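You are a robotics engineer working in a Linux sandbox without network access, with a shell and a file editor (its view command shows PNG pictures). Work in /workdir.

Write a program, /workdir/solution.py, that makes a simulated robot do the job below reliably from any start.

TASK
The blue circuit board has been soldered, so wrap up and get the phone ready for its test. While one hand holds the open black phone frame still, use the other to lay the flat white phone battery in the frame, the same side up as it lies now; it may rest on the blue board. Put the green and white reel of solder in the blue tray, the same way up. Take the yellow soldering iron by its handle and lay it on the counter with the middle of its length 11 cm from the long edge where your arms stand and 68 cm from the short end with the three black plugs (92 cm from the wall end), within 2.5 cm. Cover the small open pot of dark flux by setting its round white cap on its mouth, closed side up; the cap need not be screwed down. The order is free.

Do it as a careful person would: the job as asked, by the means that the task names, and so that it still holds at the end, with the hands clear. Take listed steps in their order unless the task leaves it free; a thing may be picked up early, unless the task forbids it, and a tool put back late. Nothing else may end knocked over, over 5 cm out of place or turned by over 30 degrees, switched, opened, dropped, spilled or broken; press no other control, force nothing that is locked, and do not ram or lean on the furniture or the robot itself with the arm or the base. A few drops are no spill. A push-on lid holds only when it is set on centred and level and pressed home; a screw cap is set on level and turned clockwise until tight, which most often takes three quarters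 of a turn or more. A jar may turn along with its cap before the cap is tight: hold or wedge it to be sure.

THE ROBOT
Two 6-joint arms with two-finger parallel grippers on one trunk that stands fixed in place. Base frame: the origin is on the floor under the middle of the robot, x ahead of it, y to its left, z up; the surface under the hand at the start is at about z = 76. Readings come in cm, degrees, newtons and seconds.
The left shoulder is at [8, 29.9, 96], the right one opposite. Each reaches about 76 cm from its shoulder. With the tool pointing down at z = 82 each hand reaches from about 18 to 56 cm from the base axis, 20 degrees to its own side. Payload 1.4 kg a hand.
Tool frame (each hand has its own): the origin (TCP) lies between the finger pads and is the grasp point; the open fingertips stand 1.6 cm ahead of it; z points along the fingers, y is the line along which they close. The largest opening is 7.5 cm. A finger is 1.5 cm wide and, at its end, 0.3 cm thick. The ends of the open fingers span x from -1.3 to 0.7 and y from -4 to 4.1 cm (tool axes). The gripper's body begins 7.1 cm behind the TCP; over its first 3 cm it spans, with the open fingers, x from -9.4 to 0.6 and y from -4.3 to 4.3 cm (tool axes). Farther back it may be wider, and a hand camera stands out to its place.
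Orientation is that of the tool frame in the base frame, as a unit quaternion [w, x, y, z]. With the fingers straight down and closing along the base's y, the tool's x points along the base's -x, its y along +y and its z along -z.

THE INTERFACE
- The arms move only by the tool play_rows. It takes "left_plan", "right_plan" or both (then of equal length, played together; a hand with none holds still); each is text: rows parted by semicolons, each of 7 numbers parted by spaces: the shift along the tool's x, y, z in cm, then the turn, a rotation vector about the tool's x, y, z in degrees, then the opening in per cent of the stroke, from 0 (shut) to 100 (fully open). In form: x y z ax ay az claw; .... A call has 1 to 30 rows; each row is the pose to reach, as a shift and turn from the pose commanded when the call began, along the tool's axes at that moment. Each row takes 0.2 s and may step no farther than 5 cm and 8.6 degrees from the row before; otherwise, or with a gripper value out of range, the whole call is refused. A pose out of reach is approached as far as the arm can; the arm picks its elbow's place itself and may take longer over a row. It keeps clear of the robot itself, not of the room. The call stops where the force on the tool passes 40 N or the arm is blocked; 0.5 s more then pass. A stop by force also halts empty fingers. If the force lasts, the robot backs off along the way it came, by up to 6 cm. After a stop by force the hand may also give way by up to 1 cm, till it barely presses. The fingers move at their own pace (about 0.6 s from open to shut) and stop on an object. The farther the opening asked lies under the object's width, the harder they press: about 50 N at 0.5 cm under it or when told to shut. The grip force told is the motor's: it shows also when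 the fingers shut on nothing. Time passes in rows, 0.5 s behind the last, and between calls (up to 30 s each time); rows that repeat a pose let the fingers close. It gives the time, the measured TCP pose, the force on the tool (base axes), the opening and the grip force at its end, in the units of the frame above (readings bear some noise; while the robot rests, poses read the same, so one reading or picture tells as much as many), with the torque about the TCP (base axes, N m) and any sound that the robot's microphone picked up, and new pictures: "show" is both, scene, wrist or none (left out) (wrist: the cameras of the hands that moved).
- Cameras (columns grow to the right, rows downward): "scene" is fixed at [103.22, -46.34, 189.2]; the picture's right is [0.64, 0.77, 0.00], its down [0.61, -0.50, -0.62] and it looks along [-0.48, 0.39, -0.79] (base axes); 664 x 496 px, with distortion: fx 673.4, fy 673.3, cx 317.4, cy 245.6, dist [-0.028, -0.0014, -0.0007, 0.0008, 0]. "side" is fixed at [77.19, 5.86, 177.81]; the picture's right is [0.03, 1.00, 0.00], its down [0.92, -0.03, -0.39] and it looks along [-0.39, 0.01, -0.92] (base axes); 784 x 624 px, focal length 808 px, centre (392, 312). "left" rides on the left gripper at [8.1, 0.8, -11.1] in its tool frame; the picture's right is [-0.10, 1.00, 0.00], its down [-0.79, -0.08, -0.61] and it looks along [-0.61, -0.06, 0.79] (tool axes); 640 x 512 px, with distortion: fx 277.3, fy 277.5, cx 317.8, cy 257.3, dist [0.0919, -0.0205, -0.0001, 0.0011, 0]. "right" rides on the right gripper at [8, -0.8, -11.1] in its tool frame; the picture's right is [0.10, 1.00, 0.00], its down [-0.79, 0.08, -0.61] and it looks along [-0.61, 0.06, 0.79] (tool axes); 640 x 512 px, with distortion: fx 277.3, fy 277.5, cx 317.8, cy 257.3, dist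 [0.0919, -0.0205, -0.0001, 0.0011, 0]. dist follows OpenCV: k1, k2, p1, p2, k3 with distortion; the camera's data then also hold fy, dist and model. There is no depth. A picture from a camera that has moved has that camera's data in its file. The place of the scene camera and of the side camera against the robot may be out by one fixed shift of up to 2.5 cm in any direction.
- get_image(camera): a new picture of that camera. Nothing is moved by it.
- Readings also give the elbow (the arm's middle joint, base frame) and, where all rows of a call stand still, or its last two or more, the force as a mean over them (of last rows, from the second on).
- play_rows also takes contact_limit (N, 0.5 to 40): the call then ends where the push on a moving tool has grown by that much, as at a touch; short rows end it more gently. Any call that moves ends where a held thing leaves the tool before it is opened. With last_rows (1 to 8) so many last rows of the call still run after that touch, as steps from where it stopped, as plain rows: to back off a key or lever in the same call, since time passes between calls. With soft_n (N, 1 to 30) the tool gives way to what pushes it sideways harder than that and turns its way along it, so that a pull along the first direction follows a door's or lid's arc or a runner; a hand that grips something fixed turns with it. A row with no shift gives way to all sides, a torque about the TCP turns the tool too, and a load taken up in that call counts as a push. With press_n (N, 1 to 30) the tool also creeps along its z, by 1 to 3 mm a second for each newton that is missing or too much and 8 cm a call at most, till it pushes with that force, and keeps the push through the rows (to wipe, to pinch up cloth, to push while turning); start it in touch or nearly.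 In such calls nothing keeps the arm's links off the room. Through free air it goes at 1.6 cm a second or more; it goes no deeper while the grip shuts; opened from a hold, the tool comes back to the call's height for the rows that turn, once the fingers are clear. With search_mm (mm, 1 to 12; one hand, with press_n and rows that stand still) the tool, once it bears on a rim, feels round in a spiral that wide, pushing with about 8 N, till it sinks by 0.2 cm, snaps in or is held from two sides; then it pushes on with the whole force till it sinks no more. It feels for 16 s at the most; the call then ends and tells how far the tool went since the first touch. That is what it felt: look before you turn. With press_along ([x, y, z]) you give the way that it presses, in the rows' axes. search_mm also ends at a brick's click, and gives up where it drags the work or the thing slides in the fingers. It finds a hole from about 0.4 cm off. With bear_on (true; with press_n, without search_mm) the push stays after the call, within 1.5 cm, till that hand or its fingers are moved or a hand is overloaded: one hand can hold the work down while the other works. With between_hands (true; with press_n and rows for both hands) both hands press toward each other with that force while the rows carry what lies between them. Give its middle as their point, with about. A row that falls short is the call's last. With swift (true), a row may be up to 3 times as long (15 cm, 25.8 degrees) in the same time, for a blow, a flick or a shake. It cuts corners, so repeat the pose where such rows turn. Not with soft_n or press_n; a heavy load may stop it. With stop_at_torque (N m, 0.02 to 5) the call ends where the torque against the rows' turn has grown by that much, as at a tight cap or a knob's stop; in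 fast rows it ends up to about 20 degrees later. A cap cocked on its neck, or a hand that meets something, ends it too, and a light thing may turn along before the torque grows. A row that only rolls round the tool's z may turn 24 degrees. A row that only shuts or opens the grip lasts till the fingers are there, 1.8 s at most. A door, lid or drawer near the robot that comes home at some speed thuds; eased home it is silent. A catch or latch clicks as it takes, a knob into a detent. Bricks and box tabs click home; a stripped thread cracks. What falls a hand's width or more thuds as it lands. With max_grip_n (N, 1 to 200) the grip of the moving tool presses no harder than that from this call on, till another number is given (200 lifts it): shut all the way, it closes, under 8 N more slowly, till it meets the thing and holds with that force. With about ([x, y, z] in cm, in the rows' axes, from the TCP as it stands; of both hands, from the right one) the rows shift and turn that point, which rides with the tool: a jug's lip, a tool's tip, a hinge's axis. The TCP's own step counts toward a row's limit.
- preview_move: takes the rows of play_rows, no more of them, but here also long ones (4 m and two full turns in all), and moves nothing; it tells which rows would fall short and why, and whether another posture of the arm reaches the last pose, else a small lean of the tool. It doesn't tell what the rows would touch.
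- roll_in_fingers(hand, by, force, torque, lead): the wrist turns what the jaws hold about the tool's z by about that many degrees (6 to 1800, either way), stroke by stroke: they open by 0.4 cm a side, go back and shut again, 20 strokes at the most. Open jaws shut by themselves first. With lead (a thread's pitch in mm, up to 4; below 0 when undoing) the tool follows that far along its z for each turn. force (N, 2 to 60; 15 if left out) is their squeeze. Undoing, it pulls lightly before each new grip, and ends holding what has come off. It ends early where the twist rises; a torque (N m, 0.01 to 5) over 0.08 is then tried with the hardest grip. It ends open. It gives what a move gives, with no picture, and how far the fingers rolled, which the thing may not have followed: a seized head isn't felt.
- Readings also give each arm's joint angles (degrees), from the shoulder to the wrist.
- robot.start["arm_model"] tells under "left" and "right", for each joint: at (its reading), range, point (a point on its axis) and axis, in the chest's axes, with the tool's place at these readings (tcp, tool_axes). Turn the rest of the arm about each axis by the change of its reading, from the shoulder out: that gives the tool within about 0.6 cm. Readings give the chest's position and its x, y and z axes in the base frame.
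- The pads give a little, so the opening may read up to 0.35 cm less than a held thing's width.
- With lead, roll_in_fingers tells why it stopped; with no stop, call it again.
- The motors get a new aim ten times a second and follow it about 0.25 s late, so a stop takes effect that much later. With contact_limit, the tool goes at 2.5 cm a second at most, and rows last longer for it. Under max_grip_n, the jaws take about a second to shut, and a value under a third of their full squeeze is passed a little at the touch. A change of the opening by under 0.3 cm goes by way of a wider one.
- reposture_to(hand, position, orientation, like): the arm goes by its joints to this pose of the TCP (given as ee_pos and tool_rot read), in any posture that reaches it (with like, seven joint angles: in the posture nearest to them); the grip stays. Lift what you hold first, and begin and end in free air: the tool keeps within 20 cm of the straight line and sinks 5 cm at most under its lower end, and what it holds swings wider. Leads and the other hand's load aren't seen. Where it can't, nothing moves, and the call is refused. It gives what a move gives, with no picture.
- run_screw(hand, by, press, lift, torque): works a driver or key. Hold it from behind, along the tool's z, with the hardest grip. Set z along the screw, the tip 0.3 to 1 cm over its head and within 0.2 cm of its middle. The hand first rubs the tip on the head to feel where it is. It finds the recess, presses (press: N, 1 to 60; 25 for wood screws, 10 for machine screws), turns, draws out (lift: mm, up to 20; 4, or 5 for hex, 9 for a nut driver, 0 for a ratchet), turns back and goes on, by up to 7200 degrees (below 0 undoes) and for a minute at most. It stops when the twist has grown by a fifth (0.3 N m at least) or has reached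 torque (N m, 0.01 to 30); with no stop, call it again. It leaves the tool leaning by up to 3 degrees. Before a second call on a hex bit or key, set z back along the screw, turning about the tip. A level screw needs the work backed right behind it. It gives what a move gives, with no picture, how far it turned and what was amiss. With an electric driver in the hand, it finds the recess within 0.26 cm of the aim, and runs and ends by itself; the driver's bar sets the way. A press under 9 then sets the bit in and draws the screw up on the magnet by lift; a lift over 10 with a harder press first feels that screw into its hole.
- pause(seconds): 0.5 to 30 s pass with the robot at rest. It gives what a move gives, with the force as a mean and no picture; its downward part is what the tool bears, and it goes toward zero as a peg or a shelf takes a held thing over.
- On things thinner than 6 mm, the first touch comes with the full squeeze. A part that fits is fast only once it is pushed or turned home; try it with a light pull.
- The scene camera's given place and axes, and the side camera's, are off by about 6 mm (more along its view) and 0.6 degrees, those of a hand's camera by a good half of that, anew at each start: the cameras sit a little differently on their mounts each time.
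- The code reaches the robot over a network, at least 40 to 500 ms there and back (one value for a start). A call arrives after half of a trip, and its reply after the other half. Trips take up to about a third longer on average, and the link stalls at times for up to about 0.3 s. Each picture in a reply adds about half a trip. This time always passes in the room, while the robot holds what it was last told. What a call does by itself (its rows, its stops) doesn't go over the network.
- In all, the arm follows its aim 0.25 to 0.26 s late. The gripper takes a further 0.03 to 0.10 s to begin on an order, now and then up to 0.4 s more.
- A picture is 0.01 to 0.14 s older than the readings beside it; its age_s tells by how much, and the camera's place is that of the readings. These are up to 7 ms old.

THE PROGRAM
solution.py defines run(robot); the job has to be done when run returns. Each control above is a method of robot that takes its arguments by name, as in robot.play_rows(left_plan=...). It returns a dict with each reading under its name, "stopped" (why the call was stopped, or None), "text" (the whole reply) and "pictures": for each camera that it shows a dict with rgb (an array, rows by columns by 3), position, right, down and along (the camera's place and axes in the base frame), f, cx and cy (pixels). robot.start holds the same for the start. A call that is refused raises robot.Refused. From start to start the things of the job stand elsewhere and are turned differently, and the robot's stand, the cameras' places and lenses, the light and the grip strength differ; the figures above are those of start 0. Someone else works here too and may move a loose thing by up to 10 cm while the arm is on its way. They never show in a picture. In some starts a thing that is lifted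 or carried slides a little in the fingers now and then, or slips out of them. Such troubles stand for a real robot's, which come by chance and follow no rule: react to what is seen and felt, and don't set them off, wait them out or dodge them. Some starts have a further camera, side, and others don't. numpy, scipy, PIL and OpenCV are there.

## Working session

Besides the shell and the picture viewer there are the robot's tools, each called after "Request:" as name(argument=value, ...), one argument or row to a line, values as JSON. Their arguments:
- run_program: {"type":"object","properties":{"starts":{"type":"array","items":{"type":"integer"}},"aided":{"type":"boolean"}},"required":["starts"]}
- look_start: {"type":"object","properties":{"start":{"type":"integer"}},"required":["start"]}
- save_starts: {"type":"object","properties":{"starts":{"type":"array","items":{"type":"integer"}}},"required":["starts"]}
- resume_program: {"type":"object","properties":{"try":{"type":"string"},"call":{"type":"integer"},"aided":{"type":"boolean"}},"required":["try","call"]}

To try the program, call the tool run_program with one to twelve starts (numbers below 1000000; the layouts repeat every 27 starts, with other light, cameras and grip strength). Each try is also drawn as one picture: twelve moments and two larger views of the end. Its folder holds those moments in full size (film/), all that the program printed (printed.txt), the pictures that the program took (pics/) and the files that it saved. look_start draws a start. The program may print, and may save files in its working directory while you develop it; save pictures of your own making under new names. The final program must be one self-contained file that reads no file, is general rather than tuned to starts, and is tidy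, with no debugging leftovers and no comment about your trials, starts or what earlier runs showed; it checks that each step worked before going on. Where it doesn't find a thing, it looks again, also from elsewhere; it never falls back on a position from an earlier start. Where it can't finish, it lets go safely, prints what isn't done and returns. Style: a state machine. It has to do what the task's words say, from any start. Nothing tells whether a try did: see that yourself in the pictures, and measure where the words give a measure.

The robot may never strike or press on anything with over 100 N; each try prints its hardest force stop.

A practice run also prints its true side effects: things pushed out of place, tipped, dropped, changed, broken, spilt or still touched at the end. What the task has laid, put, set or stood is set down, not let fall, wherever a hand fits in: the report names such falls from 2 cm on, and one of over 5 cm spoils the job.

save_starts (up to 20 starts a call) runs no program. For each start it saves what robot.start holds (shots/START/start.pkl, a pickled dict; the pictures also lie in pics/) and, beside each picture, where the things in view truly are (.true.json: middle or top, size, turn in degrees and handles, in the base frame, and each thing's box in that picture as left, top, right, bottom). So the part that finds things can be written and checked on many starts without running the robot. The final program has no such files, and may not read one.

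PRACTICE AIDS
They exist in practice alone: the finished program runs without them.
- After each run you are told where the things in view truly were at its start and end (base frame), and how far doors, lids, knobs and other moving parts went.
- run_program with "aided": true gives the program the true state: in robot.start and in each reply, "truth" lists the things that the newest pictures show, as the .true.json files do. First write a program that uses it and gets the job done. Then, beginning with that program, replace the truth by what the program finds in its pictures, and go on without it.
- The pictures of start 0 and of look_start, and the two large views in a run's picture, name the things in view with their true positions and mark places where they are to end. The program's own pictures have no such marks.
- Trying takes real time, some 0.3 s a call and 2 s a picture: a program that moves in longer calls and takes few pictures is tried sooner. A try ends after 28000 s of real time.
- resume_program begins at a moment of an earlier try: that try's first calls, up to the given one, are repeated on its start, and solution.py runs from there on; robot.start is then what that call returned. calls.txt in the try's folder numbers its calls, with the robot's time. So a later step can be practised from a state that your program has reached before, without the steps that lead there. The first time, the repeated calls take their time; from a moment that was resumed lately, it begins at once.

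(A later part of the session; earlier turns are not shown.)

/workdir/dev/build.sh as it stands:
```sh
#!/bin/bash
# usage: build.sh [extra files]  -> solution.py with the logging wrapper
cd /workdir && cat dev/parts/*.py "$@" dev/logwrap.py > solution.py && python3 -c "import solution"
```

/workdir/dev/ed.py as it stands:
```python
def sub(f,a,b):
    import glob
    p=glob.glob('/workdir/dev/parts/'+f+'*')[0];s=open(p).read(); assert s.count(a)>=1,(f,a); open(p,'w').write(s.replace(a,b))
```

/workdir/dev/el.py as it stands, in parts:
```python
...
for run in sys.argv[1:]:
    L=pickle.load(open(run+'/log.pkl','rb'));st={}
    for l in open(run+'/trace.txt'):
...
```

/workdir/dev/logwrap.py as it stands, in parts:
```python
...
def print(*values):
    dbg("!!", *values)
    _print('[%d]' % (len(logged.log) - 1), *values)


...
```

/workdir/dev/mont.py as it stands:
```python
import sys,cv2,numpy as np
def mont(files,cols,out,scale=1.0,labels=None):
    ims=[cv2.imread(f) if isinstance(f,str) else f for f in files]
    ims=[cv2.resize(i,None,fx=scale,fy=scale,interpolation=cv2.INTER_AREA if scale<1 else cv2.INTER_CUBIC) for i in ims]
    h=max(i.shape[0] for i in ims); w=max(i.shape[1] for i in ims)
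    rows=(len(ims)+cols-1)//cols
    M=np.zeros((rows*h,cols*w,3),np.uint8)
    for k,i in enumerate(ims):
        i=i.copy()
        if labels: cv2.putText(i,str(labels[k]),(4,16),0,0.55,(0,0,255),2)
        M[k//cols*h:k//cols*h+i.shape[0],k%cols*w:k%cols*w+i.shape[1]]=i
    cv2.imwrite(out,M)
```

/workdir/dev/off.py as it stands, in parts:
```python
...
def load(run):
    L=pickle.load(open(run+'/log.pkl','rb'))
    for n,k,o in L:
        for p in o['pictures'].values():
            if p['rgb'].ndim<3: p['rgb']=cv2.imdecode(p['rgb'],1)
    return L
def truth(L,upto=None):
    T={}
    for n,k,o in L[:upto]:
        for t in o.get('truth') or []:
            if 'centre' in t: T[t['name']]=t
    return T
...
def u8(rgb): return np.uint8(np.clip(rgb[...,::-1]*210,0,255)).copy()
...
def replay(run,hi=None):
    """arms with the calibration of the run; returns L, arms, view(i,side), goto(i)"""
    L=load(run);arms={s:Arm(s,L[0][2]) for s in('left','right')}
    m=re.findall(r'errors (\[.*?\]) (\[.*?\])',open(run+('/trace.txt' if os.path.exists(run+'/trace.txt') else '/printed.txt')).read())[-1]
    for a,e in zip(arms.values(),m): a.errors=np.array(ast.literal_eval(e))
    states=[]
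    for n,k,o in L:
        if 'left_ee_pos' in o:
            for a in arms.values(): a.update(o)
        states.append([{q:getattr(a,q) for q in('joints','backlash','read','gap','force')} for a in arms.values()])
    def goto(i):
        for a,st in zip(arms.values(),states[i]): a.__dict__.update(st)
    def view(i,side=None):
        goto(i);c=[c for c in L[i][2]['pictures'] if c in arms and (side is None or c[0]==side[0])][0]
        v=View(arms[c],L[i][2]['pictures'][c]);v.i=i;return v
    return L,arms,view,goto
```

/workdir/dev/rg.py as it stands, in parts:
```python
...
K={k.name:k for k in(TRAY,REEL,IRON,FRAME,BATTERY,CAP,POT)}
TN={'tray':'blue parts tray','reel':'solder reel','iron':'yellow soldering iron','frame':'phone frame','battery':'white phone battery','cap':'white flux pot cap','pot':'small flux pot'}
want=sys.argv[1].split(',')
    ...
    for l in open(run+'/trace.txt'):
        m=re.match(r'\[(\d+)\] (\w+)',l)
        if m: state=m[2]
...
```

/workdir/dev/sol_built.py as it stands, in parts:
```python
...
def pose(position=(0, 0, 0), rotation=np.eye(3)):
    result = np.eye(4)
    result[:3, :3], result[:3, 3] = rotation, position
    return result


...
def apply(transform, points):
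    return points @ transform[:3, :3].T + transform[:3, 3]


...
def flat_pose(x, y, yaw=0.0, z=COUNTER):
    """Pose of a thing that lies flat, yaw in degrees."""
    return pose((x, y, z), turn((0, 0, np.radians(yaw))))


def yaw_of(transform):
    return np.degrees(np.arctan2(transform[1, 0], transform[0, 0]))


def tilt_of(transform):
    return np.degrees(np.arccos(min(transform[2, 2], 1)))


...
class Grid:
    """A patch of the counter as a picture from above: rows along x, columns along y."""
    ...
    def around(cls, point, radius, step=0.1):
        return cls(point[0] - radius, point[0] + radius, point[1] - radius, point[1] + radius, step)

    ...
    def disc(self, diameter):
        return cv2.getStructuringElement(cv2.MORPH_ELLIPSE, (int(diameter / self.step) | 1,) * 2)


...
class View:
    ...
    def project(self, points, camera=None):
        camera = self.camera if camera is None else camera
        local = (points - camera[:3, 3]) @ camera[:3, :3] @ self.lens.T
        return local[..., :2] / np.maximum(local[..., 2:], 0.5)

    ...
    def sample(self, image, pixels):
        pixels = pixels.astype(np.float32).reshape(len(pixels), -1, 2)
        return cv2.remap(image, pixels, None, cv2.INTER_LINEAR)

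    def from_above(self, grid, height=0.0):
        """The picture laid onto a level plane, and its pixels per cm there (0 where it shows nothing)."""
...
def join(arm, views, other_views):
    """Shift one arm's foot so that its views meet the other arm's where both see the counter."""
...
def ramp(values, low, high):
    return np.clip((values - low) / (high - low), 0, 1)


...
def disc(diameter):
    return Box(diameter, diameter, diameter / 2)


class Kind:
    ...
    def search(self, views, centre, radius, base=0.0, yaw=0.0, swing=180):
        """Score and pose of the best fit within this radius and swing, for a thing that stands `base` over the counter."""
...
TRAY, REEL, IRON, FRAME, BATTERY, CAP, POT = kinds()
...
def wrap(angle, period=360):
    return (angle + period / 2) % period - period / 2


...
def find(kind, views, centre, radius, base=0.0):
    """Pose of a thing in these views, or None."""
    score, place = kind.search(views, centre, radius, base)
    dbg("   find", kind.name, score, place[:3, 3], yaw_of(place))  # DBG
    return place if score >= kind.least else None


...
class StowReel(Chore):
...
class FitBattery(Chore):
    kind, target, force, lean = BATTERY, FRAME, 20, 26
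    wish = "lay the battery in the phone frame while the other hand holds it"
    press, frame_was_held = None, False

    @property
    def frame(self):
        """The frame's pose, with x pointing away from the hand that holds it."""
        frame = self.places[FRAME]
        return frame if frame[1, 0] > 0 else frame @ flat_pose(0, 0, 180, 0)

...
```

View /workdir/dev/m.png

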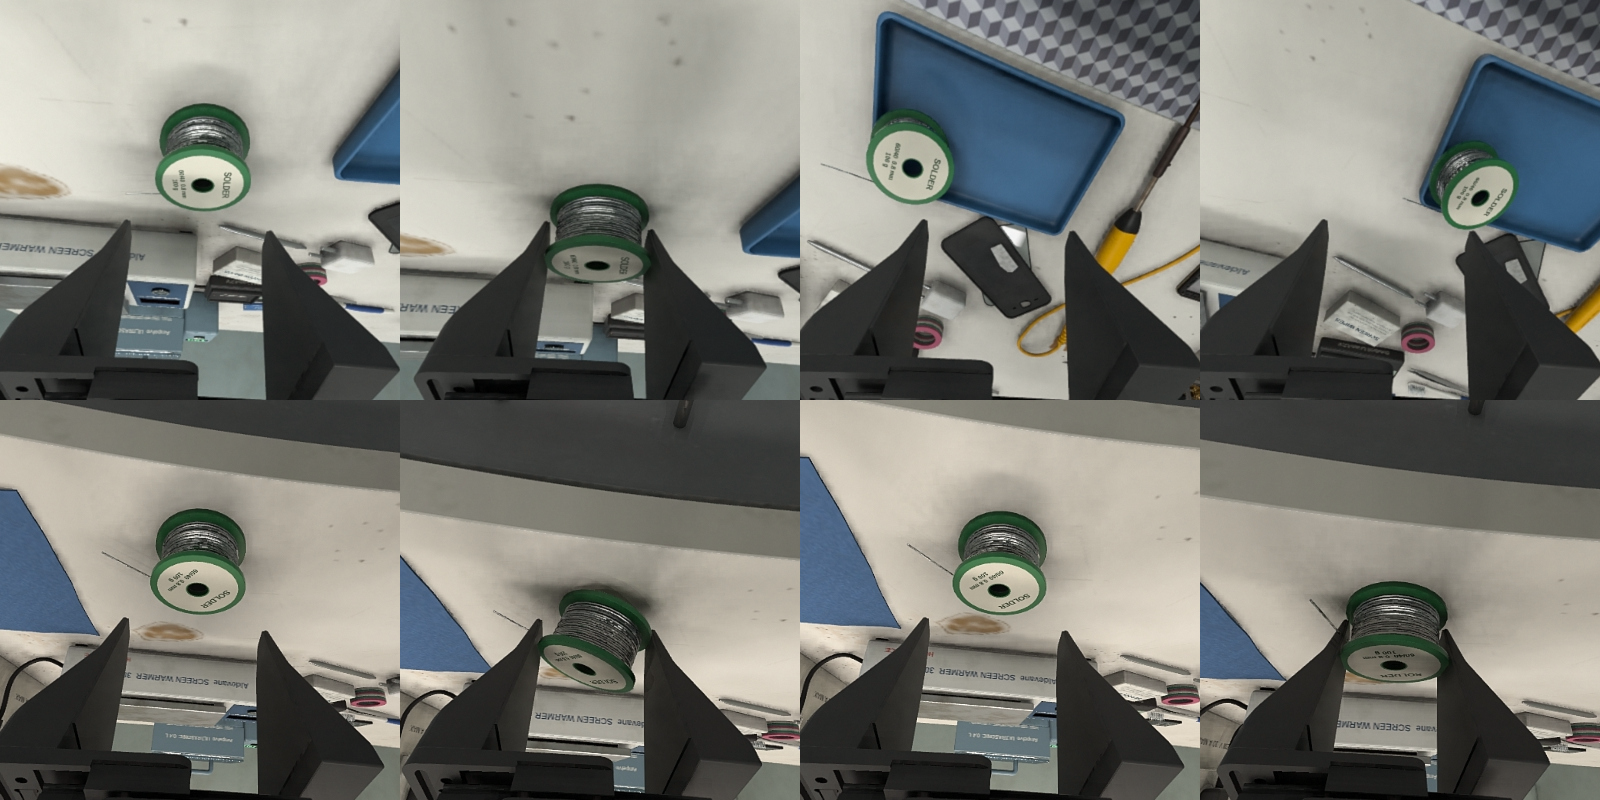

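```bash
cd /workdir; cat > /tmp/q.py <<'E'
import sys; sys.path.insert(0,'dev')
from off import *
rows=[]
for run,idx in(('runs/015_start16',(69,71,74)),('runs/015_start9',(69,71,74))):
    L,arms,view,goto=replay(run)
    V=[view(i) for i in idx]
    T=[t for t in L[idx[-1]][2]['truth'] if 'reel' in t['name']][0]
    p=np.array(re.findall(r'find reel \S+ \[(.*?)\]',open(run+'/trace.txt').read())[1].split(),float)
    s,P=REEL.search(V[:2],p[:2],2);print(P[:3,3],T)
    g=Grid.around(P[:2,3],7,0.05);ims=[]
    for h in(0.3,1.0,1.7,2.4,3.0):
        im=np.dstack([v.from_above(g,h)[0].mean(2) for v in V])
        im=u8(im);M=cv2.getRotationMatrix2D((140,140),-T['yaw'],1);im=cv2.warpAffine(im,M,(280,280))
        cv2.putText(im,str(h),(5,15),0,.5,(0,0,255));ims.append(im)
    rows.append(np.hstack(ims))
cv2.imwrite('dev/m.png',np.vstack(rows))
E
python3 /tmp/q.py
```

```text
[ 44.33 -43.71  76.09] {'name': 'solder reel', 'centre': [43.9, -45.0, 77.5], 'size': [5.4, 7.7, 3.0], 'yaw': -34.0, 'tilt': 0, 'foot_top_z': [76.0, 79.0]}
[ 48.21 -31.82  76.11] {'name': 'solder reel', 'centre': [50.4, -34.0, 77.5], 'size': [5.4, 7.7, 3.0], 'yaw': 7.0, 'tilt': 0, 'foot_top_z': [76.0, 79.0]}
```

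View /workdir/dev/m.png

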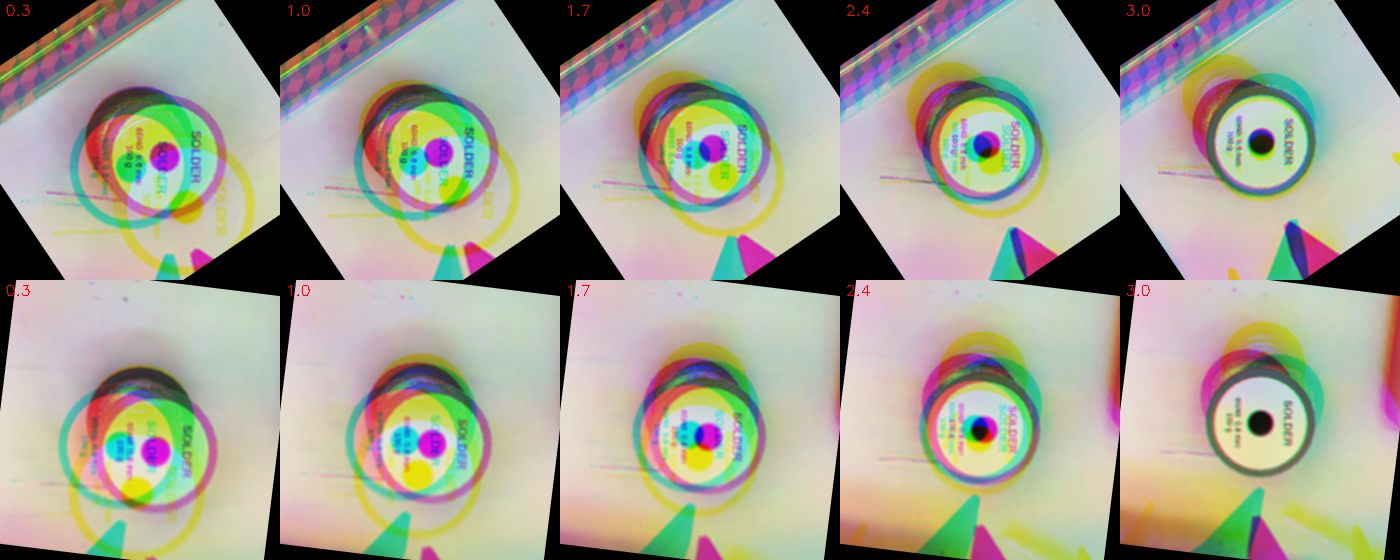

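```bash
cd /workdir; cat > /tmp/e.py <<'E'
import sys; sys.path.insert(0,'dev')
from ed import sub
sub('70','''def find(kind, views, centre, radius, base=0.0):
    """Pose of a thing in these views, or None."""
    score, place = kind.search(views, centre, radius, base)
''','''def find(kind, views, centre, radius):
    """Pose of a thing in these views, or None."""
    score, place = max((kind.search(views, centre, radius, base) for base in kind.bases), key=lambda fit: fit[0])
''')
sub('50','''signs, rim=None, tilt=0.001):
        self.name, self.body, self.height, self.level = name, body, height, level
''','''signs, rim=None, tilt=0.001, bases=(0,)):
        self.name, self.body, self.height, self.level, self.bases = name, body, height, level, bases
''')
sub('50','''             rim=(disc(4.5), 3.15, 3.15, 1)),''','''             rim=(disc(4.5), 3.15, 3.15, 1), tilt=0.3, bases=(0, 0.7, 1.4)),''')
sub('70','''REEL, TRAY, "right", 20, "blue", 0.7, 3.6, 1.0
    wish = "put the reel of solder in the tray"
''','''REEL, TRAY, "right", 20, "blue", 1.2, 3.6, 1.0
    wish = "put the reel of solder in the tray"

    def see(self, views, kind):
        """The reel's y is laid through the print on its label."""
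        place = super().see(views, kind)
        if place is None or kind is TRAY:
            return place
        ring = np.outer(np.arange(0.9, 1.95, 0.1), np.exp(1j * np.radians(np.arange(0, 360, 4)))).ravel()
        points = apply(place, np.c_[ring.real, ring.imag, np.full(len(ring), REEL.height)])
        shade = sum(view.sample(view.rgb, view.project(points)).mean((1, 2)) for view in views)
        return place @ flat_pose(0, 0, np.degrees(np.angle(shade @ ring ** 2)) / 2, 0)

    def grips(self):
        """The stiff end of the wire sticks out at a fixed angle to the print; a finger on it would tip the reel."""
        return [(offset, turned, width, cost + 4 * ramp(abs(wrap(turned - 33, 180)), 45, 25))
                for offset, turned, width, cost in super().grips()]
''')
sub('70','''(turned / 90) ** 2) for turned in range(-60, 61, 20)]''','''(turned / 90) ** 2) for turned in range(-60, 61, 15)]''')
sub('70','''        return abs(x) < 2.0 and abs(y) < 5.0 and z < 1.0''','''        return abs(x) < 2.0 and abs(y) < 5.0 and z < 0.9''')
E
python3 /tmp/e.py
cat > /tmp/q.py <<'E'
import sys; sys.path.insert(0,'dev')
from off import *
for run in sys.argv[1:]:
    L,arms,view,goto=replay(run);state=''
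    pics=[i for i,(n,k,o) in enumerate(L) if o['pictures'] and i];final=[i for i in pics if i+1 not in pics];out=[]
    for l in open(run+'/trace.txt'):
        m=re.match(r'\[(\d+)\] (\w+)',l)
        if m: state=m[2]
        m=re.match(r'\[(\d+)\]\s+find (reel) ([\d.]+) \[(.*?)\] (\S+)',l)
        if m and state=='locate':
            i=int(m[1]);p=np.array(m[4].split(),float)
            V=[view(j) for j in [j for j in final if j<=i][-2:]]
            c=StowReel.__new__(StowReel);c.places={REEL:pose(p+(2,2,0))}
            sc=[];S.dbg=lambda *v: sc.append(v[2])
            P=c.see(V,REEL);T=truth(L,i+1)['solder reel']
            out.append('%s->%.2f z%.2f/%.1f tilt %.0f/%d dyaw %.0f'%(m[3],sc[0],P[2,3],T['centre'][2]-1.5,tilt_of(P),T['tilt'],wrap(yaw_of(P)-T['yaw'],180)) if P is not None else 'None')
    print(run[5:],' | '.join(out[:4]))
E
python3 /tmp/q.py runs/015_start{9,16,0,1,2,5,6,7} > /tmp/a.txt & python3 /tmp/q.py runs/015_start{8,13,15,17} runs/014_start{3,4,10,11} > /tmp/b.txt; wait; cat /tmp/a.txt /tmp/b.txt
```

```text
015_start9 0.81->0.81 z76.09/76.0 tilt 2/0 dyaw -0 | 0.37->0.66 z76.85/77.3 tilt 12/14 dyaw 1 | 0.15->0.57 z77.20/77.3 tilt 13/14 dyaw 1 | 0.19->0.60 z77.07/77.3 tilt 13/14 dyaw 1
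015_start16 0.81->0.84 z76.08/76.0 tilt 3/0 dyaw -2 | 0.75->0.79 z76.02/76.0 tilt 2/0 dyaw -1 | 0.63->0.70 z76.43/76.4 tilt 3/0 dyaw 0 | 0.65->0.77 z76.59/76.4 tilt 1/0 dyaw 0
015_start0 0.75->0.76 z76.22/76.0 tilt 1/0 dyaw 2 | 0.67->0.72 z76.49/76.4 tilt 2/0 dyaw 0 | 0.58->0.76 z76.64/76.4 tilt 0/0 dyaw 3
015_start1 0.82->0.81 z76.06/76.0 tilt 2/0 dyaw -3 | 0.51->0.57 z76.35/76.4 tilt 4/0 dyaw -4 | 0.67->0.72 z76.53/76.4 tilt 2/0 dyaw -3
015_start2 0.74->0.82 z76.03/76.0 tilt 3/0 dyaw -2 | 0.65->0.72 z76.38/76.4 tilt 3/0 dyaw -1 | 0.58->0.77 z76.64/76.4 tilt 1/0 dyaw -2
015_start5 0.80->0.80 z76.11/76.0 tilt 2/0 dyaw -1 | 0.53->0.67 z76.51/76.4 tilt 3/0 dyaw -1 | 0.64->0.76 z76.56/76.4 tilt 1/0 dyaw 0
015_start6 0.75->0.77 z76.02/76.0 tilt 3/0 dyaw -0 | 0.61->0.68 z76.42/76.4 tilt 3/0 dyaw -5 | 0.66->0.78 z76.58/76.4 tilt 2/0 dyaw -7
015_start7 0.82->0.81 z76.15/76.0 tilt 2/0 dyaw 1 | 0.69->0.76 z76.52/76.4 tilt 2/0 dyaw -1 | 0.63->0.78 z76.63/76.4 tilt 1/0 dyaw 1
015_start8 0.60->0.71 z76.02/76.0 tilt 2/0 dyaw -1 | 0.59->0.75 z76.54/76.4 tilt 2/0 dyaw -0 | 0.54->0.71 z76.52/76.4 tilt 2/0 dyaw -1
015_start13 0.67->0.77 z76.02/76.0 tilt 2/0 dyaw -3 | 0.69->0.74 z76.32/76.4 tilt 3/0 dyaw -2 | 0.67->0.76 z76.53/76.4 tilt 1/0 dyaw -4
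015_start15 0.82->0.81 z76.16/76.0 tilt 2/0 dyaw -4 | 0.59->0.73 z76.54/76.4 tilt 3/0 dyaw 1 | 0.61->0.71 z76.51/76.4 tilt 2/0 dyaw 1
015_start17 0.61->0.78 z76.08/76.0 tilt 3/0 dyaw -5 | 0.47->0.61 z76.52/76.4 tilt 4/0 dyaw -3 | 0.62->0.74 z76.58/76.4 tilt 2/0 dyaw -1
014_start3 0.79->0.79 z76.10/76.0 tilt 2/0 dyaw -8 | 0.45->0.64 z76.54/76.4 tilt 2/0 dyaw -6 | 0.47->0.65 z76.51/76.4 tilt 2/0 dyaw -4
014_start4 0.52->0.66 z76.16/76.0 tilt 3/0 dyaw 4 | 0.43->0.62 z76.37/76.4 tilt 4/0 dyaw -1 | 0.50->0.66 z76.51/76.4 tilt 2/0 dyaw -0
014_start10 0.81->0.80 z76.15/76.0 tilt 1/0 dyaw -3 | 0.65->0.74 z76.54/76.4 tilt 2/0 dyaw -0 | 0.68->0.74 z76.50/76.4 tilt 1/0 dyaw -1
014_start11 0.54->0.69 z76.06/76.0 tilt 2/0 dyaw -4 | 0.42->0.64 z76.53/76.4 tilt 3/0 dyaw 2 | 0.59->0.71 z76.50/76.4 tilt 2/0 dyaw 2
```

```bash
cd /workdir; cat > /tmp/e.py <<'E'
import sys; sys.path.insert(0,'dev')
from ed import sub
sub('70','''        x, y, z = (np.linalg.inv(self.places[TRAY]) @ self.places[REEL])[:3, 3]
        return abs(x) < 2.0 and abs(y) < 5.0 and z < 0.9''','''        reel = np.linalg.inv(self.places[TRAY]) @ self.places[REEL]
        return (np.abs(reel[:3, 3]) < (2.0, 5.0, 1.0)).all() and tilt_of(reel) < 8''')
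E
python3 /tmp/e.py; dev/build.sh; cat > dev/sm.py <<'E'
# usage: sm.py runs... -> one-line verdict per run from the last truth in the log
import sys,pickle,re,numpy as np
for run in sys.argv[1:]:
    L=pickle.load(open(run+'/log.pkl','rb'));T={};F={}
    for n,k,o in L:
        for t in o.get('truth') or []:
            if 'centre' in t: T[t['name']]=t;F.setdefault(t['name'],t)
    tr=open(run+'/trace.txt').read()
    bad=[re.sub(r'a move was stopped: stopped in row \d+ \(\w+ hand\): ','',l.split('!!')[1])[:48] for l in tr.splitlines() if '!!' in l]
    if not T: print(run[5:],bad);continue
    c=lambda n,D=T:np.array(D[n]['centre'])
    f0=c('phone frame',F)
    print(run[5:],'iron %.1f'%np.linalg.norm((c('yellow soldering iron')-f0)[:2]-(1.5,-17.5)),'frame %.1f/%d'%(np.linalg.norm(c('phone frame')-f0),T['phone frame']['yaw']-F['phone frame']['yaw']),
      'bat',(c('white phone battery')-c('phone frame')).round(1),T['white phone battery']['tilt'],'cap',(c('white flux pot cap')-c('small flux pot')).round(1),T['white flux pot cap']['tilt'],'reel z',c('solder reel')[2],T['solder reel']['tilt'],bad)
E
python3 dev/sm.py runs/015_start*
```

```text
015_start0 iron 0.7 frame 0.4/4 bat [0.  1.  0.4] 0 cap [0.  0.  2.4] 0 reel z 77.9 0 []
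015_start1 iron 0.6 frame 0.4/3 bat [0.2 1.1 0.4] 0 cap [0.  0.  2.4] 0 reel z 77.9 0 []
015_start13 iron 0.3 frame 0.3/2 bat [0.3 1.1 0.4] 0 cap [0.  0.  2.4] 0 reel z 77.9 0 []
015_start15 iron 0.2 frame 0.1/0 bat [-0.3  1.2  0.4] 0 cap [0.  0.  2.4] 0 reel z 77.9 0 [' hold: the held thing left the tool; the command']
015_start16 iron 0.1 frame 0.4/1 bat [0.1 1.2 0.4] 0 cap [0.  0.  2.4] 0 reel z 77.9 0 [' grasp: the fingers did not close on the reel']
015_start17 iron 0.5 frame 0.1/2 bat [0.2 1.  0.4] 0 cap [0.  0.  2.4] 0 reel z 77.9 0 []
015_start2 iron 0.7 frame 0.2/1 bat [0.2 1.2 0.4] 0 cap [0.  0.  2.4] 0 reel z 77.9 0 []
015_start5 iron 0.8 frame 0.2/1 bat [0.1 1.2 0.4] 0 cap [0.  0.  2.4] 0 reel z 77.9 0 []
015_start6 iron 0.3 frame 0.3/3 bat [-0.1  0.9  0.4] 0 cap [0.  0.  2.4] 0 reel z 77.9 0 []
015_start7 iron 0.8 frame 0.4/3 bat [0.  1.1 0.4] 0 cap [0.  0.  2.4] 0 reel z 77.9 0 []
015_start8 iron 0.6 frame 0.3/1 bat [0.2 1.5 0.4] 0 cap [0.  0.  2.4] 0 reel z 77.9 0 []
015_start9 iron 0.5 frame 0.3/2 bat [0.3 1.2 0.4] 0 cap [0.  0.  2.4] 0 reel z 78.8 14 [' carry: the held thing left the tool; the comman', ' Not done: put the reel of solder in the tray']
```

Request:
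run_program(
  starts=[9,16,18,19,21,22,23,24,25,26],
  aided=true,
)

```text
start 9: the program ran to its end; ended at 492 s after 297 calls; force stops 0; side effects: none; picture: runs/016_start9/film.png
truly, at the start (base frame, cm): phone frame middle [49.5, 13.5, 76.3], turned -92.0 degrees; white phone battery middle [44.6, 26.5, 76.5], turned 61.0 degrees; solder reel middle [50.4, -34.0, 77.5], turned 7.0 degrees; blue parts tray top [45.5, -17.0, 76.3], turned -90.0 degrees; yellow soldering iron middle [58.3, 5.1, 77.1], turned 121.0 degrees; repair counter top [54.0, 18.0, 76.0], turned -90.0 degrees; white flux pot cap middle [44.8, 39.0, 76.5], turned -90.0 degrees; small flux pot middle [58.4, 31.6, 78.3], turned -102.0 degrees; blue parts tray middle [45.5, -17.0, 76.8], turned -90.0 degrees; blue circuit board middle [50.1, 14.9, 76.4], turned -94.0 degrees; yellow cord middle [46.9, 34.0, 76.7]; tiny port board middle [54.3, 16.4, 76.1], turned -90.0 degrees; metal shield plate middle [55.2, -12.5, 76.5], turned -128.0 degrees; black speaker module middle [58.5, 21.8, 76.2], turned -77.0 degrees; glass screen guard middle [56.7, -12.0, 76.1], turned -151.0 degrees; green precision screwdriver middle [53.0, 38.2, 76.6], turned -25.0 degrees
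truly, at the end (base frame, cm): phone frame middle [49.4, 13.4, 76.3], turned -91.0 degrees; white phone battery middle [49.3, 14.5, 76.7], turned -92.0 degrees; solder reel middle [45.9, -18.1, 77.9], turned 8.0 degrees; blue parts tray top [45.5, -17.0, 76.3], turned -90.0 degrees; yellow soldering iron middle [51.0, -3.8, 77.1], turned -171.0 degrees; repair counter top [54.0, 18.0, 76.0], turned -90.0 degrees; white flux pot cap middle [58.5, 31.4, 80.7], turned -111.0 degrees; small flux pot middle [58.5, 31.4, 78.3], turned -101.0 degrees; yellow cord middle [47.4, 34.7, 76.7]; green precision screwdriver middle [53.0, 38.2, 76.6], turned -25.0 degrees; burnt flux crumb middle [53.2, 28.2, 76.1], turned -90.0 degrees; cream cord middle [51.6, 47.5, 77.4]; blue parts tray middle [45.5, -17.0, 76.8], turned -90.0 degrees; long black lead middle [55.5, 42.5, 76.8]; grey adapter middle [56.8, 46.6, 78.8], turned -106.0 degrees; thin black wire middle [57.8, 38.2, 76.2]
truly, parts that move: warmer key slides from 0 (shut) to 2 (open) mm: -0 at the start, -0 to -0 on the way, -0 at the end
[139] hold: a move was stopped: stopped in row 3 (left hand): the held thing left the tool; the commanded pose is now the measured one

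start 16: the program ran to its end; ended at 497 s after 259 calls; force stops 0; side effects: none; picture: runs/016_start16/film.png
truly, at the start (base frame, cm): phone frame middle [49.5, 13.5, 76.3], turned -92.0 degrees; white phone battery middle [47.4, 26.7, 76.3], turned 175.0 degrees; solder reel middle [43.9, -45.0, 77.5], turned -34.0 degrees; blue parts tray top [45.5, -17.0, 76.3], turned -90.0 degrees; yellow soldering iron middle [58.3, 5.1, 77.1], turned 121.0 degrees; repair counter top [54.0, 18.0, 76.0], turned -90.0 degrees; white flux pot cap middle [44.8, 39.0, 76.5], turned -90.0 degrees; small flux pot middle [57.5, 30.7, 78.3], turned 46.0 degrees; blue circuit board middle [50.1, 14.9, 76.4], turned -94.0 degrees; blue parts tray middle [45.5, -17.0, 76.8], turned -90.0 degrees; yellow cord middle [46.9, 34.0, 76.7]; tiny port board middle [54.3, 16.4, 76.1], turned -90.0 degrees; metal shield plate middle [55.2, -12.5, 76.5], turned -128.0 degrees; black speaker module middle [58.5, 21.8, 76.2], turned -77.0 degrees; glass screen guard middle [56.7, -12.0, 76.1], turned -151.0 degrees; black back cover middle [57.4, -12.1, 76.3], turned -128.0 degrees
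truly, at the end (base frame, cm): phone frame middle [49.2, 13.4, 76.3], turned -91.0 degrees; white phone battery middle [49.5, 14.5, 76.7], turned 88.0 degrees; solder reel middle [45.3, -17.9, 77.9], turned -34.0 degrees; blue parts tray top [45.5, -17.0, 76.3], turned -90.0 degrees; yellow soldering iron middle [51.0, -3.4, 77.1], turned -173.0 degrees; repair counter top [54.0, 18.0, 76.0], turned -90.0 degrees; white flux pot cap middle [57.6, 30.2, 80.7], turned -111.0 degrees; small flux pot middle [57.6, 30.2, 78.3], turned 46.0 degrees; yellow cord middle [47.5, 34.8, 76.7]; green precision screwdriver middle [53.0, 38.2, 76.6], turned -25.0 degrees; burnt flux crumb middle [53.2, 28.2, 76.1], turned -90.0 degrees; cream cord middle [51.6, 47.5, 77.4]; blue parts tray middle [45.5, -17.0, 76.8], turned -90.0 degrees; long black lead middle [55.5, 42.5, 76.8]; grey adapter middle [56.8, 46.6, 78.8], turned -106.0 degrees; thin black wire middle [57.8, 38.2, 76.2]
truly, parts that move: warmer key slides from 0 (shut) to 2 (open) mm: -0 at the start, -0 to -0 on the way, -0 at the end

start 18: the program ran to its end; ended at 499 s after 300 calls; force stops 0; side effects: none; picture: runs/016_start18/film.png
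truly, at the start (base frame, cm): phone frame middle [54.5, 13.5, 76.3], turned -92.0 degrees; white phone battery middle [49.1, 26.6, 76.3], turned 85.0 degrees; solder reel middle [51.2, -43.0, 77.5], turned -22.0 degrees; blue parts tray top [50.5, -17.0, 76.3], turned -90.0 degrees; yellow soldering iron middle [63.3, 5.1, 77.1], turned 121.0 degrees; repair counter top [59.0, 18.0, 76.0], turned -90.0 degrees; white flux pot cap middle [49.8, 39.0, 76.5], turned -90.0 degrees; small flux pot middle [60.4, 27.6, 78.3], turned 177.0 degrees; blue circuit board middle [55.1, 14.9, 76.4], turned -94.0 degrees; blue parts tray middle [50.5, -17.0, 76.8], turned -90.0 degrees; yellow cord middle [51.9, 34.0, 76.7]; tiny port board middle [59.3, 16.3, 76.1], turned -90.0 degrees; metal shield plate middle [60.2, -12.5, 76.5], turned -128.0 degrees; black speaker module middle [63.5, 21.8, 76.2], turned -77.0 degrees; glass screen guard middle [61.7, -12.0, 76.1], turned -151.0 degrees; black back cover middle [62.4, -12.1, 76.3], turned -128.0 degrees
truly, at the end (base frame, cm): phone frame middle [54.3, 13.2, 76.3], turned -92.0 degrees; white phone battery middle [54.7, 14.8, 76.7], turned 86.0 degrees; solder reel middle [51.0, -18.1, 77.9], turned -5.0 degrees; blue parts tray top [50.5, -17.0, 76.3], turned -90.0 degrees; yellow soldering iron middle [56.2, -4.1, 77.1], turned -169.0 degrees; repair counter top [59.0, 18.0, 76.0], turned -90.0 degrees; white flux pot cap middle [60.6, 27.7, 80.7], turned -123.0 degrees; small flux pot middle [60.6, 27.7, 78.3], turned 178.0 degrees; yellow cord middle [52.4, 34.8, 76.7]; green precision screwdriver middle [58.0, 38.2, 76.6], turned -25.0 degrees; blue parts tray middle [50.5, -17.0, 76.8], turned -90.0 degrees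; burnt flux crumb middle [58.2, 28.2, 76.1], turned -90.0 degrees; cream cord middle [56.6, 47.5, 77.4]; black usb plug middle [50.9, 54.2, 76.3], turned 116.0 degrees; long black lead middle [60.5, 42.5, 76.8]; grey adapter middle [61.8, 46.6, 78.8], turned -106.0 degrees
truly, parts that move: warmer key slides from 0 (shut) to 2 (open) mm: -0 at the start, -0 to -0 on the way, -0 at the end; top steel drawer slides from 0 (shut) to 465 (open) mm: 0 at the start, 0 to 0 on the way, 0 at the end
[74] approach: the reel is no longer where it was

start 19: the program ran to its end; ended at 430 s after 255 calls; force stops 0; side effects: none; picture: runs/016_start19/film.png
truly, at the start (base frame, cm): phone frame middle [44.5, 18.5, 76.3], turned -92.0 degrees; white phone battery middle [41.5, 32.2, 76.3], turned -17.0 degrees; solder reel middle [42.6, -30.7, 77.5], turned 58.0 degrees; blue parts tray top [40.5, -12.0, 76.3], turned -90.0 degrees; yellow soldering iron middle [53.3, 10.1, 77.1], turned 121.0 degrees; repair counter top [49.0, 23.0, 76.0], turned -90.0 degrees; white flux pot cap middle [39.8, 44.0, 76.5], turned -90.0 degrees; small flux pot middle [53.5, 35.2, 78.3], turned 86.0 degrees; warmer key middle [58.7, -30.2, 81.6], slid to -0.0 (shut 0.0, open 0.2); blue parts tray middle [40.5, -12.0, 76.8], turned -90.0 degrees; steel pry rod middle [55.8, -20.5, 76.3], turned -108.0 degrees; screen warmer middle [61.2, -39.5, 79.3], turned -90.0 degrees; white wipes box middle [62.2, -20.2, 76.9], turned -112.0 degrees; metal shield plate middle [50.2, -7.5, 76.5], turned -128.0 degrees; white wall charger middle [57.0, -12.7, 77.1], turned -105.0 degrees; glass screen guard middle [51.7, -7.0, 76.1], turned -151.0 degrees
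truly, at the end (base frame, cm): phone frame middle [44.3, 18.4, 76.3], turned -91.0 degrees; white phone battery middle [44.2, 19.4, 76.7], turned -92.0 degrees; solder reel middle [42.0, -12.4, 77.9], turned 59.0 degrees; blue parts tray top [40.5, -12.0, 76.3], turned -90.0 degrees; yellow soldering iron middle [46.3, 1.3, 77.1], turned -170.0 degrees; repair counter top [49.0, 23.0, 76.0], turned -90.0 degrees; white flux pot cap middle [53.5, 35.1, 80.7], turned -69.0 degrees; small flux pot middle [53.5, 35.1, 78.3], turned 86.0 degrees; yellow cord middle [42.5, 39.8, 76.7]; burnt flux crumb middle [48.2, 33.2, 76.1], turned -90.0 degrees; green precision screwdriver middle [48.0, 43.2, 76.6], turned -25.0 degrees; blue circuit board middle [44.9, 19.8, 76.4], turned -94.0 degrees; tiny port board middle [49.4, 21.4, 76.1], turned -91.0 degrees; black speaker module middle [53.5, 26.8, 76.2], turned -77.0 degrees; warmer key middle [58.7, -30.2, 81.6], slid to -0.0 (shut 0.0, open 0.2); long black lead middle [50.5, 47.5, 76.8]
truly, parts that move: warmer key slides from 0 (shut) to 2 (open) mm: -0 at the start, -0 to -0 on the way, -0 at the end

start 21: the program ran to its end; ended at 550 s after 314 calls; force stops 0; side effects: none; picture: runs/016_start21/film.png
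truly, at the start (base frame, cm): phone frame middle [49.5, 13.5, 76.3], turned -92.0 degrees; white phone battery middle [45.5, 25.9, 76.3], turned -91.0 degrees; solder reel middle [51.5, -37.8, 77.5], turned -120.0 degrees; blue parts tray top [45.5, -17.0, 76.3], turned -90.0 degrees; yellow soldering iron middle [58.3, 5.1, 77.1], turned 121.0 degrees; repair counter top [54.0, 18.0, 76.0], turned -90.0 degrees; white flux pot cap middle [44.8, 39.0, 76.5], turned -90.0 degrees; small flux pot middle [58.6, 30.6, 78.3], turned 111.0 degrees; blue circuit board middle [50.1, 14.9, 76.4], turned -94.0 degrees; blue parts tray middle [45.5, -17.0, 76.8], turned -90.0 degrees; yellow cord middle [46.9, 34.0, 76.7]; tiny port board middle [54.3, 16.3, 76.1], turned -90.0 degrees; black speaker module middle [58.5, 21.8, 76.2], turned -77.0 degrees; metal shield plate middle [55.2, -12.5, 76.5], turned -128.0 degrees; green charging board middle [60.2, 23.7, 76.1], turned -58.0 degrees; green precision screwdriver middle [53.0, 38.2, 76.6], turned -25.0 degrees
truly, at the end (base frame, cm): phone frame middle [49.4, 13.4, 76.3], turned -91.0 degrees; white phone battery middle [49.4, 14.7, 76.7], turned -92.0 degrees; solder reel middle [45.0, -16.0, 77.9], turned -121.0 degrees; blue parts tray top [45.5, -17.0, 76.3], turned -90.0 degrees; yellow soldering iron middle [51.6, -3.8, 77.1], turned -172.0 degrees; repair counter top [54.0, 18.0, 76.0], turned -90.0 degrees; white flux pot cap middle [58.6, 30.2, 80.7], turned -111.0 degrees; small flux pot middle [58.6, 30.2, 78.3], turned 111.0 degrees; yellow cord middle [47.6, 34.7, 76.7]; green precision screwdriver middle [53.0, 38.2, 76.6], turned -25.0 degrees; burnt flux crumb middle [53.2, 28.2, 76.1], turned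 -90.0 degrees; cream cord middle [51.6, 47.5, 77.4]; long black lead middle [55.5, 42.5, 76.8]; blue parts tray middle [45.5, -17.0, 76.8], turned -90.0 degrees; grey adapter middle [56.8, 46.6, 78.8], turned -106.0 degrees; thin black wire middle [57.8, 38.2, 76.2]
truly, parts that move: warmer key slides from 0 (shut) to 2 (open) mm: -0 at the start, -0 to -0 on the way, -0 at the end; top steel drawer slides from 0 (shut) to 465 (open) mm: 0 at the start, 0 to 0 on the way, 0 at the end
[76] approach: the reel is no longer where it was
[142] approach: the battery is no longer where it was
[159] approach: the battery is no longer where it was

start 22: the program ran to its end; ended at 380 s after 253 calls; force stops 0; side effects: none; picture: runs/016_start22/film.png
truly, at the start (base frame, cm): phone frame middle [44.5, 13.5, 76.3], turned -92.0 degrees; white phone battery middle [44.0, 28.0, 76.3], turned -90.0 degrees; solder reel middle [40.6, -31.4, 77.5], turned 165.0 degrees; blue parts tray top [40.5, -17.0, 76.3], turned -90.0 degrees; yellow soldering iron middle [53.3, 5.1, 77.1], turned 121.0 degrees; repair counter top [49.0, 18.0, 76.0], turned -90.0 degrees; white flux pot cap middle [39.8, 39.0, 76.5], turned -90.0 degrees; small flux pot middle [54.0, 30.6, 78.3], turned 89.0 degrees; blue parts tray middle [40.5, -17.0, 76.8], turned -90.0 degrees; blue circuit board middle [45.1, 14.9, 76.4], turned -94.0 degrees; yellow cord middle [41.9, 34.0, 76.7]; tiny port board middle [49.3, 16.3, 76.1], turned -90.0 degrees; metal shield plate middle [50.2, -12.5, 76.5], turned -128.0 degrees; black speaker module middle [53.5, 21.8, 76.2], turned -77.0 degrees; glass screen guard middle [51.7, -12.0, 76.1], turned -151.0 degrees; black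 back cover middle [52.4, -12.1, 76.3], turned -128.0 degrees
truly, at the end (base frame, cm): phone frame middle [44.4, 13.4, 76.3], turned -90.0 degrees; white phone battery middle [44.2, 14.6, 76.7], turned -90.0 degrees; solder reel middle [41.1, -15.5, 77.9], turned 166.0 degrees; blue parts tray top [40.5, -17.0, 76.3], turned -90.0 degrees; yellow soldering iron middle [46.6, -3.8, 77.1], turned -169.0 degrees; repair counter top [49.0, 18.0, 76.0], turned -90.0 degrees; white flux pot cap middle [54.0, 30.6, 80.7], turned -79.0 degrees; small flux pot middle [54.0, 30.6, 78.3], turned 90.0 degrees; yellow cord middle [42.6, 34.9, 76.7]; green precision screwdriver middle [48.0, 38.2, 76.6], turned -25.0 degrees; cream cord middle [46.6, 47.5, 77.4]; long black lead middle [50.5, 42.5, 76.8]; grey adapter middle [51.8, 46.6, 78.8], turned -106.0 degrees; thin black wire middle [52.8, 38.2, 76.2]; blue parts tray middle [40.5, -17.0, 76.8], turned -90.0 degrees; warmer key middle [58.7, -35.2, 81.6], slid to -0.0 (shut 0.0, open 0.2)
truly, parts that move: warmer key slides from 0 (shut) to 2 (open) mm: -0 at the start, -0 to -0 on the way, -0 at the end

start 23: the program ran to its end; ended at 371 s after 253 calls; force stops 0; side effects: none; picture: runs/016_start23/film.png
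truly, at the start (base frame, cm): phone frame middle [49.5, 13.5, 76.3], turned -92.0 degrees; white phone battery middle [44.3, 27.5, 76.5], turned 129.0 degrees; solder reel middle [54.3, -38.3, 77.5], turned 82.0 degrees; blue parts tray top [48.6, -27.4, 76.3], turned -172.0 degrees; yellow soldering iron middle [58.3, 5.1, 77.1], turned 121.0 degrees; repair counter top [54.0, 18.0, 76.0], turned -90.0 degrees; white flux pot cap middle [44.8, 39.0, 76.5], turned -90.0 degrees; small flux pot middle [59.4, 27.9, 78.3], turned 107.0 degrees; blue circuit board middle [50.1, 14.9, 76.4], turned -94.0 degrees; yellow cord middle [46.9, 34.0, 76.7]; tiny port board middle [54.3, 16.3, 76.1], turned -90.0 degrees; metal shield plate middle [55.2, -12.5, 76.5], turned -128.0 degrees; blue parts tray middle [48.6, -27.4, 76.8], turned -172.0 degrees; glass screen guard middle [56.7, -12.0, 76.1], turned -151.0 degrees; black speaker module middle [58.5, 21.8, 76.2], turned -77.0 degrees; black back cover middle [57.4, -12.1, 76.3], turned -128.0 degrees
truly, at the end (base frame, cm): phone frame middle [48.7, 13.4, 76.3], turned -87.0 degrees; white phone battery middle [49.1, 14.5, 76.7], turned 91.0 degrees; solder reel middle [50.3, -27.5, 77.9], turned 83.0 degrees; blue parts tray top [48.6, -27.4, 76.3], turned -172.0 degrees; yellow soldering iron middle [51.4, -4.1, 77.1], turned -170.0 degrees; repair counter top [54.0, 18.0, 76.0], turned -90.0 degrees; white flux pot cap middle [59.4, 28.0, 80.7], turned -108.0 degrees; small flux pot middle [59.4, 28.0, 78.3], turned 107.0 degrees; yellow cord middle [47.5, 34.7, 76.7]; blue parts tray middle [48.6, -27.4, 76.8], turned -172.0 degrees; green precision screwdriver middle [53.0, 38.2, 76.6], turned -25.0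 degrees; burnt flux crumb middle [53.2, 28.2, 76.1], turned -90.0 degrees; cream cord middle [51.6, 47.5, 77.4]; long black lead middle [55.5, 42.5, 76.8]; grey adapter middle [56.8, 46.6, 78.8], turned -106.0 degrees; thin black wire middle [57.8, 38.2, 76.2]
truly, parts that move: warmer key slides from 0 (shut) to 2 (open) mm: -0 at the start, -0 to -0 on the way, -0 at the end

start 24: the program ran to its end; ended at 381 s after 259 calls; force stops 0; side effects: none; picture: runs/016_start24/film.png
truly, at the start (base frame, cm): phone frame middle [49.5, 13.5, 76.3], turned -92.0 degrees; white phone battery middle [45.6, 28.1, 76.3], turned 31.0 degrees; solder reel middle [44.0, -41.3, 77.5], turned -62.0 degrees; blue parts tray top [45.5, -17.0, 76.3], turned -90.0 degrees; yellow soldering iron middle [58.3, 5.1, 77.1], turned 121.0 degrees; repair counter top [54.0, 18.0, 76.0], turned -90.0 degrees; white flux pot cap middle [44.8, 39.0, 76.5], turned -90.0 degrees; small flux pot middle [57.7, 31.5, 78.3], turned -90.0 degrees; blue circuit board middle [50.1, 14.9, 76.4], turned -94.0 degrees; blue parts tray middle [45.5, -17.0, 76.8], turned -90.0 degrees; yellow cord middle [46.8, 34.0, 76.7]; tiny port board middle [54.3, 16.3, 76.1], turned -90.0 degrees; metal shield plate middle [55.2, -12.5, 76.5], turned -128.0 degrees; black speaker module middle [58.5, 21.8, 76.2], turned -77.0 degrees; green precision screwdriver middle [53.0, 38.2, 76.6], turned -25.0 degrees; glass screen guard middle [56.7, -12.0, 76.1], turned -151.0 degrees
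truly, at the end (base frame, cm): phone frame middle [49.0, 13.5, 76.3], turned -89.0 degrees; white phone battery middle [49.1, 14.5, 76.7], turned -92.0 degrees; solder reel middle [44.9, -17.3, 77.9], turned -62.0 degrees; blue parts tray top [45.5, -17.0, 76.3], turned -90.0 degrees; yellow soldering iron middle [51.3, -3.8, 77.1], turned -171.0 degrees; repair counter top [54.0, 18.0, 76.0], turned -90.0 degrees; white flux pot cap middle [58.0, 31.6, 80.7], turned -111.0 degrees; small flux pot middle [58.0, 31.6, 78.3], turned -90.0 degrees; yellow cord middle [47.4, 34.8, 76.7]; green precision screwdriver middle [53.0, 38.2, 76.6], turned -25.0 degrees; burnt flux crumb middle [53.2, 28.2, 76.1], turned -90.0 degrees; cream cord middle [51.6, 47.5, 77.4]; blue parts tray middle [45.5, -17.0, 76.8], turned -90.0 degrees; long black lead middle [55.5, 42.5, 76.8]; thin black wire middle [57.8, 38.2, 76.2]; blue circuit board middle [49.8, 14.9, 76.4], turned -93.0 degrees
truly, parts that move: warmer key slides from 0 (shut) to 2 (open) mm: -0 at the start, -0 to -0 on the way, -0 at the end

start 25: the program ran to its end; ended at 408 s after 260 calls; force stops 0; side effects: none; picture: runs/016_start25/film.png
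truly, at the start (base frame, cm): phone frame middle [44.5, 13.5, 76.3], turned -92.0 degrees; white phone battery middle [42.8, 28.0, 76.3], turned -117.0 degrees; solder reel middle [50.4, -38.0, 77.5], turned -177.0 degrees; blue parts tray top [40.5, -17.0, 76.3], turned -90.0 degrees; yellow soldering iron middle [53.3, 5.1, 77.1], turned 121.0 degrees; repair counter top [49.0, 18.0, 76.0], turned -90.0 degrees; white flux pot cap middle [39.8, 39.0, 76.5], turned -90.0 degrees; small flux pot middle [54.7, 30.0, 78.3], turned -4.0 degrees; blue parts tray middle [40.5, -17.0, 76.8], turned -90.0 degrees; blue circuit board middle [45.1, 14.9, 76.4], turned -94.0 degrees; yellow cord middle [41.9, 34.0, 76.7]; tiny port board middle [49.3, 16.3, 76.1], turned -90.0 degrees; metal shield plate middle [50.2, -12.5, 76.5], turned -128.0 degrees; glass screen guard middle [51.7, -12.0, 76.1], turned -151.0 degrees; black back cover middle [52.4, -12.1, 76.3], turned -128.0 degrees; black speaker module middle [53.5, 21.8, 76.2], turned -77.0 degrees
truly, at the end (base frame, cm): phone frame middle [44.3, 13.3, 76.3], turned -91.0 degrees; white phone battery middle [44.5, 14.5, 76.7], turned 88.0 degrees; solder reel middle [40.6, -15.6, 77.9], turned -176.0 degrees; blue parts tray top [40.5, -17.0, 76.3], turned -90.0 degrees; yellow soldering iron middle [46.5, -3.5, 77.1], turned -172.0 degrees; repair counter top [49.0, 18.0, 76.0], turned -90.0 degrees; white flux pot cap middle [54.8, 30.0, 80.7], turned -93.0 degrees; small flux pot middle [54.8, 30.0, 78.3], turned -4.0 degrees; yellow cord middle [42.6, 34.8, 76.7]; green precision screwdriver middle [48.0, 38.2, 76.6], turned -25.0 degrees; burnt flux crumb middle [48.2, 28.2, 76.1], turned -90.0 degrees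; cream cord middle [46.6, 47.5, 77.4]; long black lead middle [50.5, 42.5, 76.8]; grey adapter middle [51.8, 46.6, 78.8], turned -106.0 degrees; thin black wire middle [52.8, 38.2, 76.2]; blue parts tray middle [40.5, -17.0, 76.8], turned -90.0 degrees
truly, parts that move: warmer key slides from 0 (shut) to 2 (open) mm: -0 at the start, -0 to -0 on the way, -0 at the end; top steel drawer slides from 0 (shut) to 465 (open) mm: 0 at the start, 0 to 0 on the way, 0 at the end

start 26: the program ran to its end; ended at 429 s after 256 calls; force stops 0; side effects: none; picture: runs/016_start26/film.png
truly, at the start (base frame, cm): phone frame middle [49.5, 13.5, 76.3], turned -92.0 degrees; white phone battery middle [45.4, 26.3, 76.3], turned 36.0 degrees; solder reel middle [44.5, -36.0, 77.5], turned -35.0 degrees; blue parts tray top [45.5, -17.0, 76.3], turned -90.0 degrees; yellow soldering iron middle [58.3, 5.1, 77.1], turned 121.0 degrees; repair counter top [54.0, 18.0, 76.0], turned -90.0 degrees; white flux pot cap middle [44.8, 39.0, 76.5], turned -90.0 degrees; small flux pot middle [58.2, 30.9, 78.3], turned 129.0 degrees; blue circuit board middle [50.1, 14.9, 76.4], turned -94.0 degrees; blue parts tray middle [45.5, -17.0, 76.8], turned -90.0 degrees; yellow cord middle [46.9, 34.0, 76.7]; tiny port board middle [54.3, 16.3, 76.1], turned -90.0 degrees; metal shield plate middle [55.2, -12.5, 76.5], turned -128.0 degrees; black speaker module middle [58.5, 21.8, 76.2], turned -77.0 degrees; green precision screwdriver middle [53.0, 38.2, 76.6], turned -25.0 degrees; glass screen guard middle [56.7, -12.0, 76.1], turned -151.0 degrees
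truly, at the end (base frame, cm): phone frame middle [49.3, 13.4, 76.3], turned -91.0 degrees; white phone battery middle [49.4, 14.6, 76.7], turned -92.0 degrees; solder reel middle [45.1, -17.7, 77.9], turned -34.0 degrees; blue parts tray top [45.5, -17.0, 76.3], turned -90.0 degrees; yellow soldering iron middle [51.3, -3.8, 77.1], turned -171.0 degrees; repair counter top [54.0, 18.0, 76.0], turned -90.0 degrees; white flux pot cap middle [58.2, 30.6, 80.7], turned -112.0 degrees; small flux pot middle [58.2, 30.6, 78.3], turned 128.0 degrees; yellow cord middle [47.5, 34.8, 76.7]; green precision screwdriver middle [53.0, 38.2, 76.6], turned -25.0 degrees; burnt flux crumb middle [53.2, 28.2, 76.1], turned -90.0 degrees; cream cord middle [51.6, 47.5, 77.4]; blue parts tray middle [45.5, -17.0, 76.8], turned -90.0 degrees; long black lead middle [55.5, 42.5, 76.8]; grey adapter middle [56.8, 46.6, 78.8], turned -106.0 degrees; thin black wire middle [57.8, 38.2, 76.2]
truly, parts that move: warmer key slides from 0 (shut) to 2 (open) mm: -0 at the start, -0 to -0 on the way, -0 at the end
```

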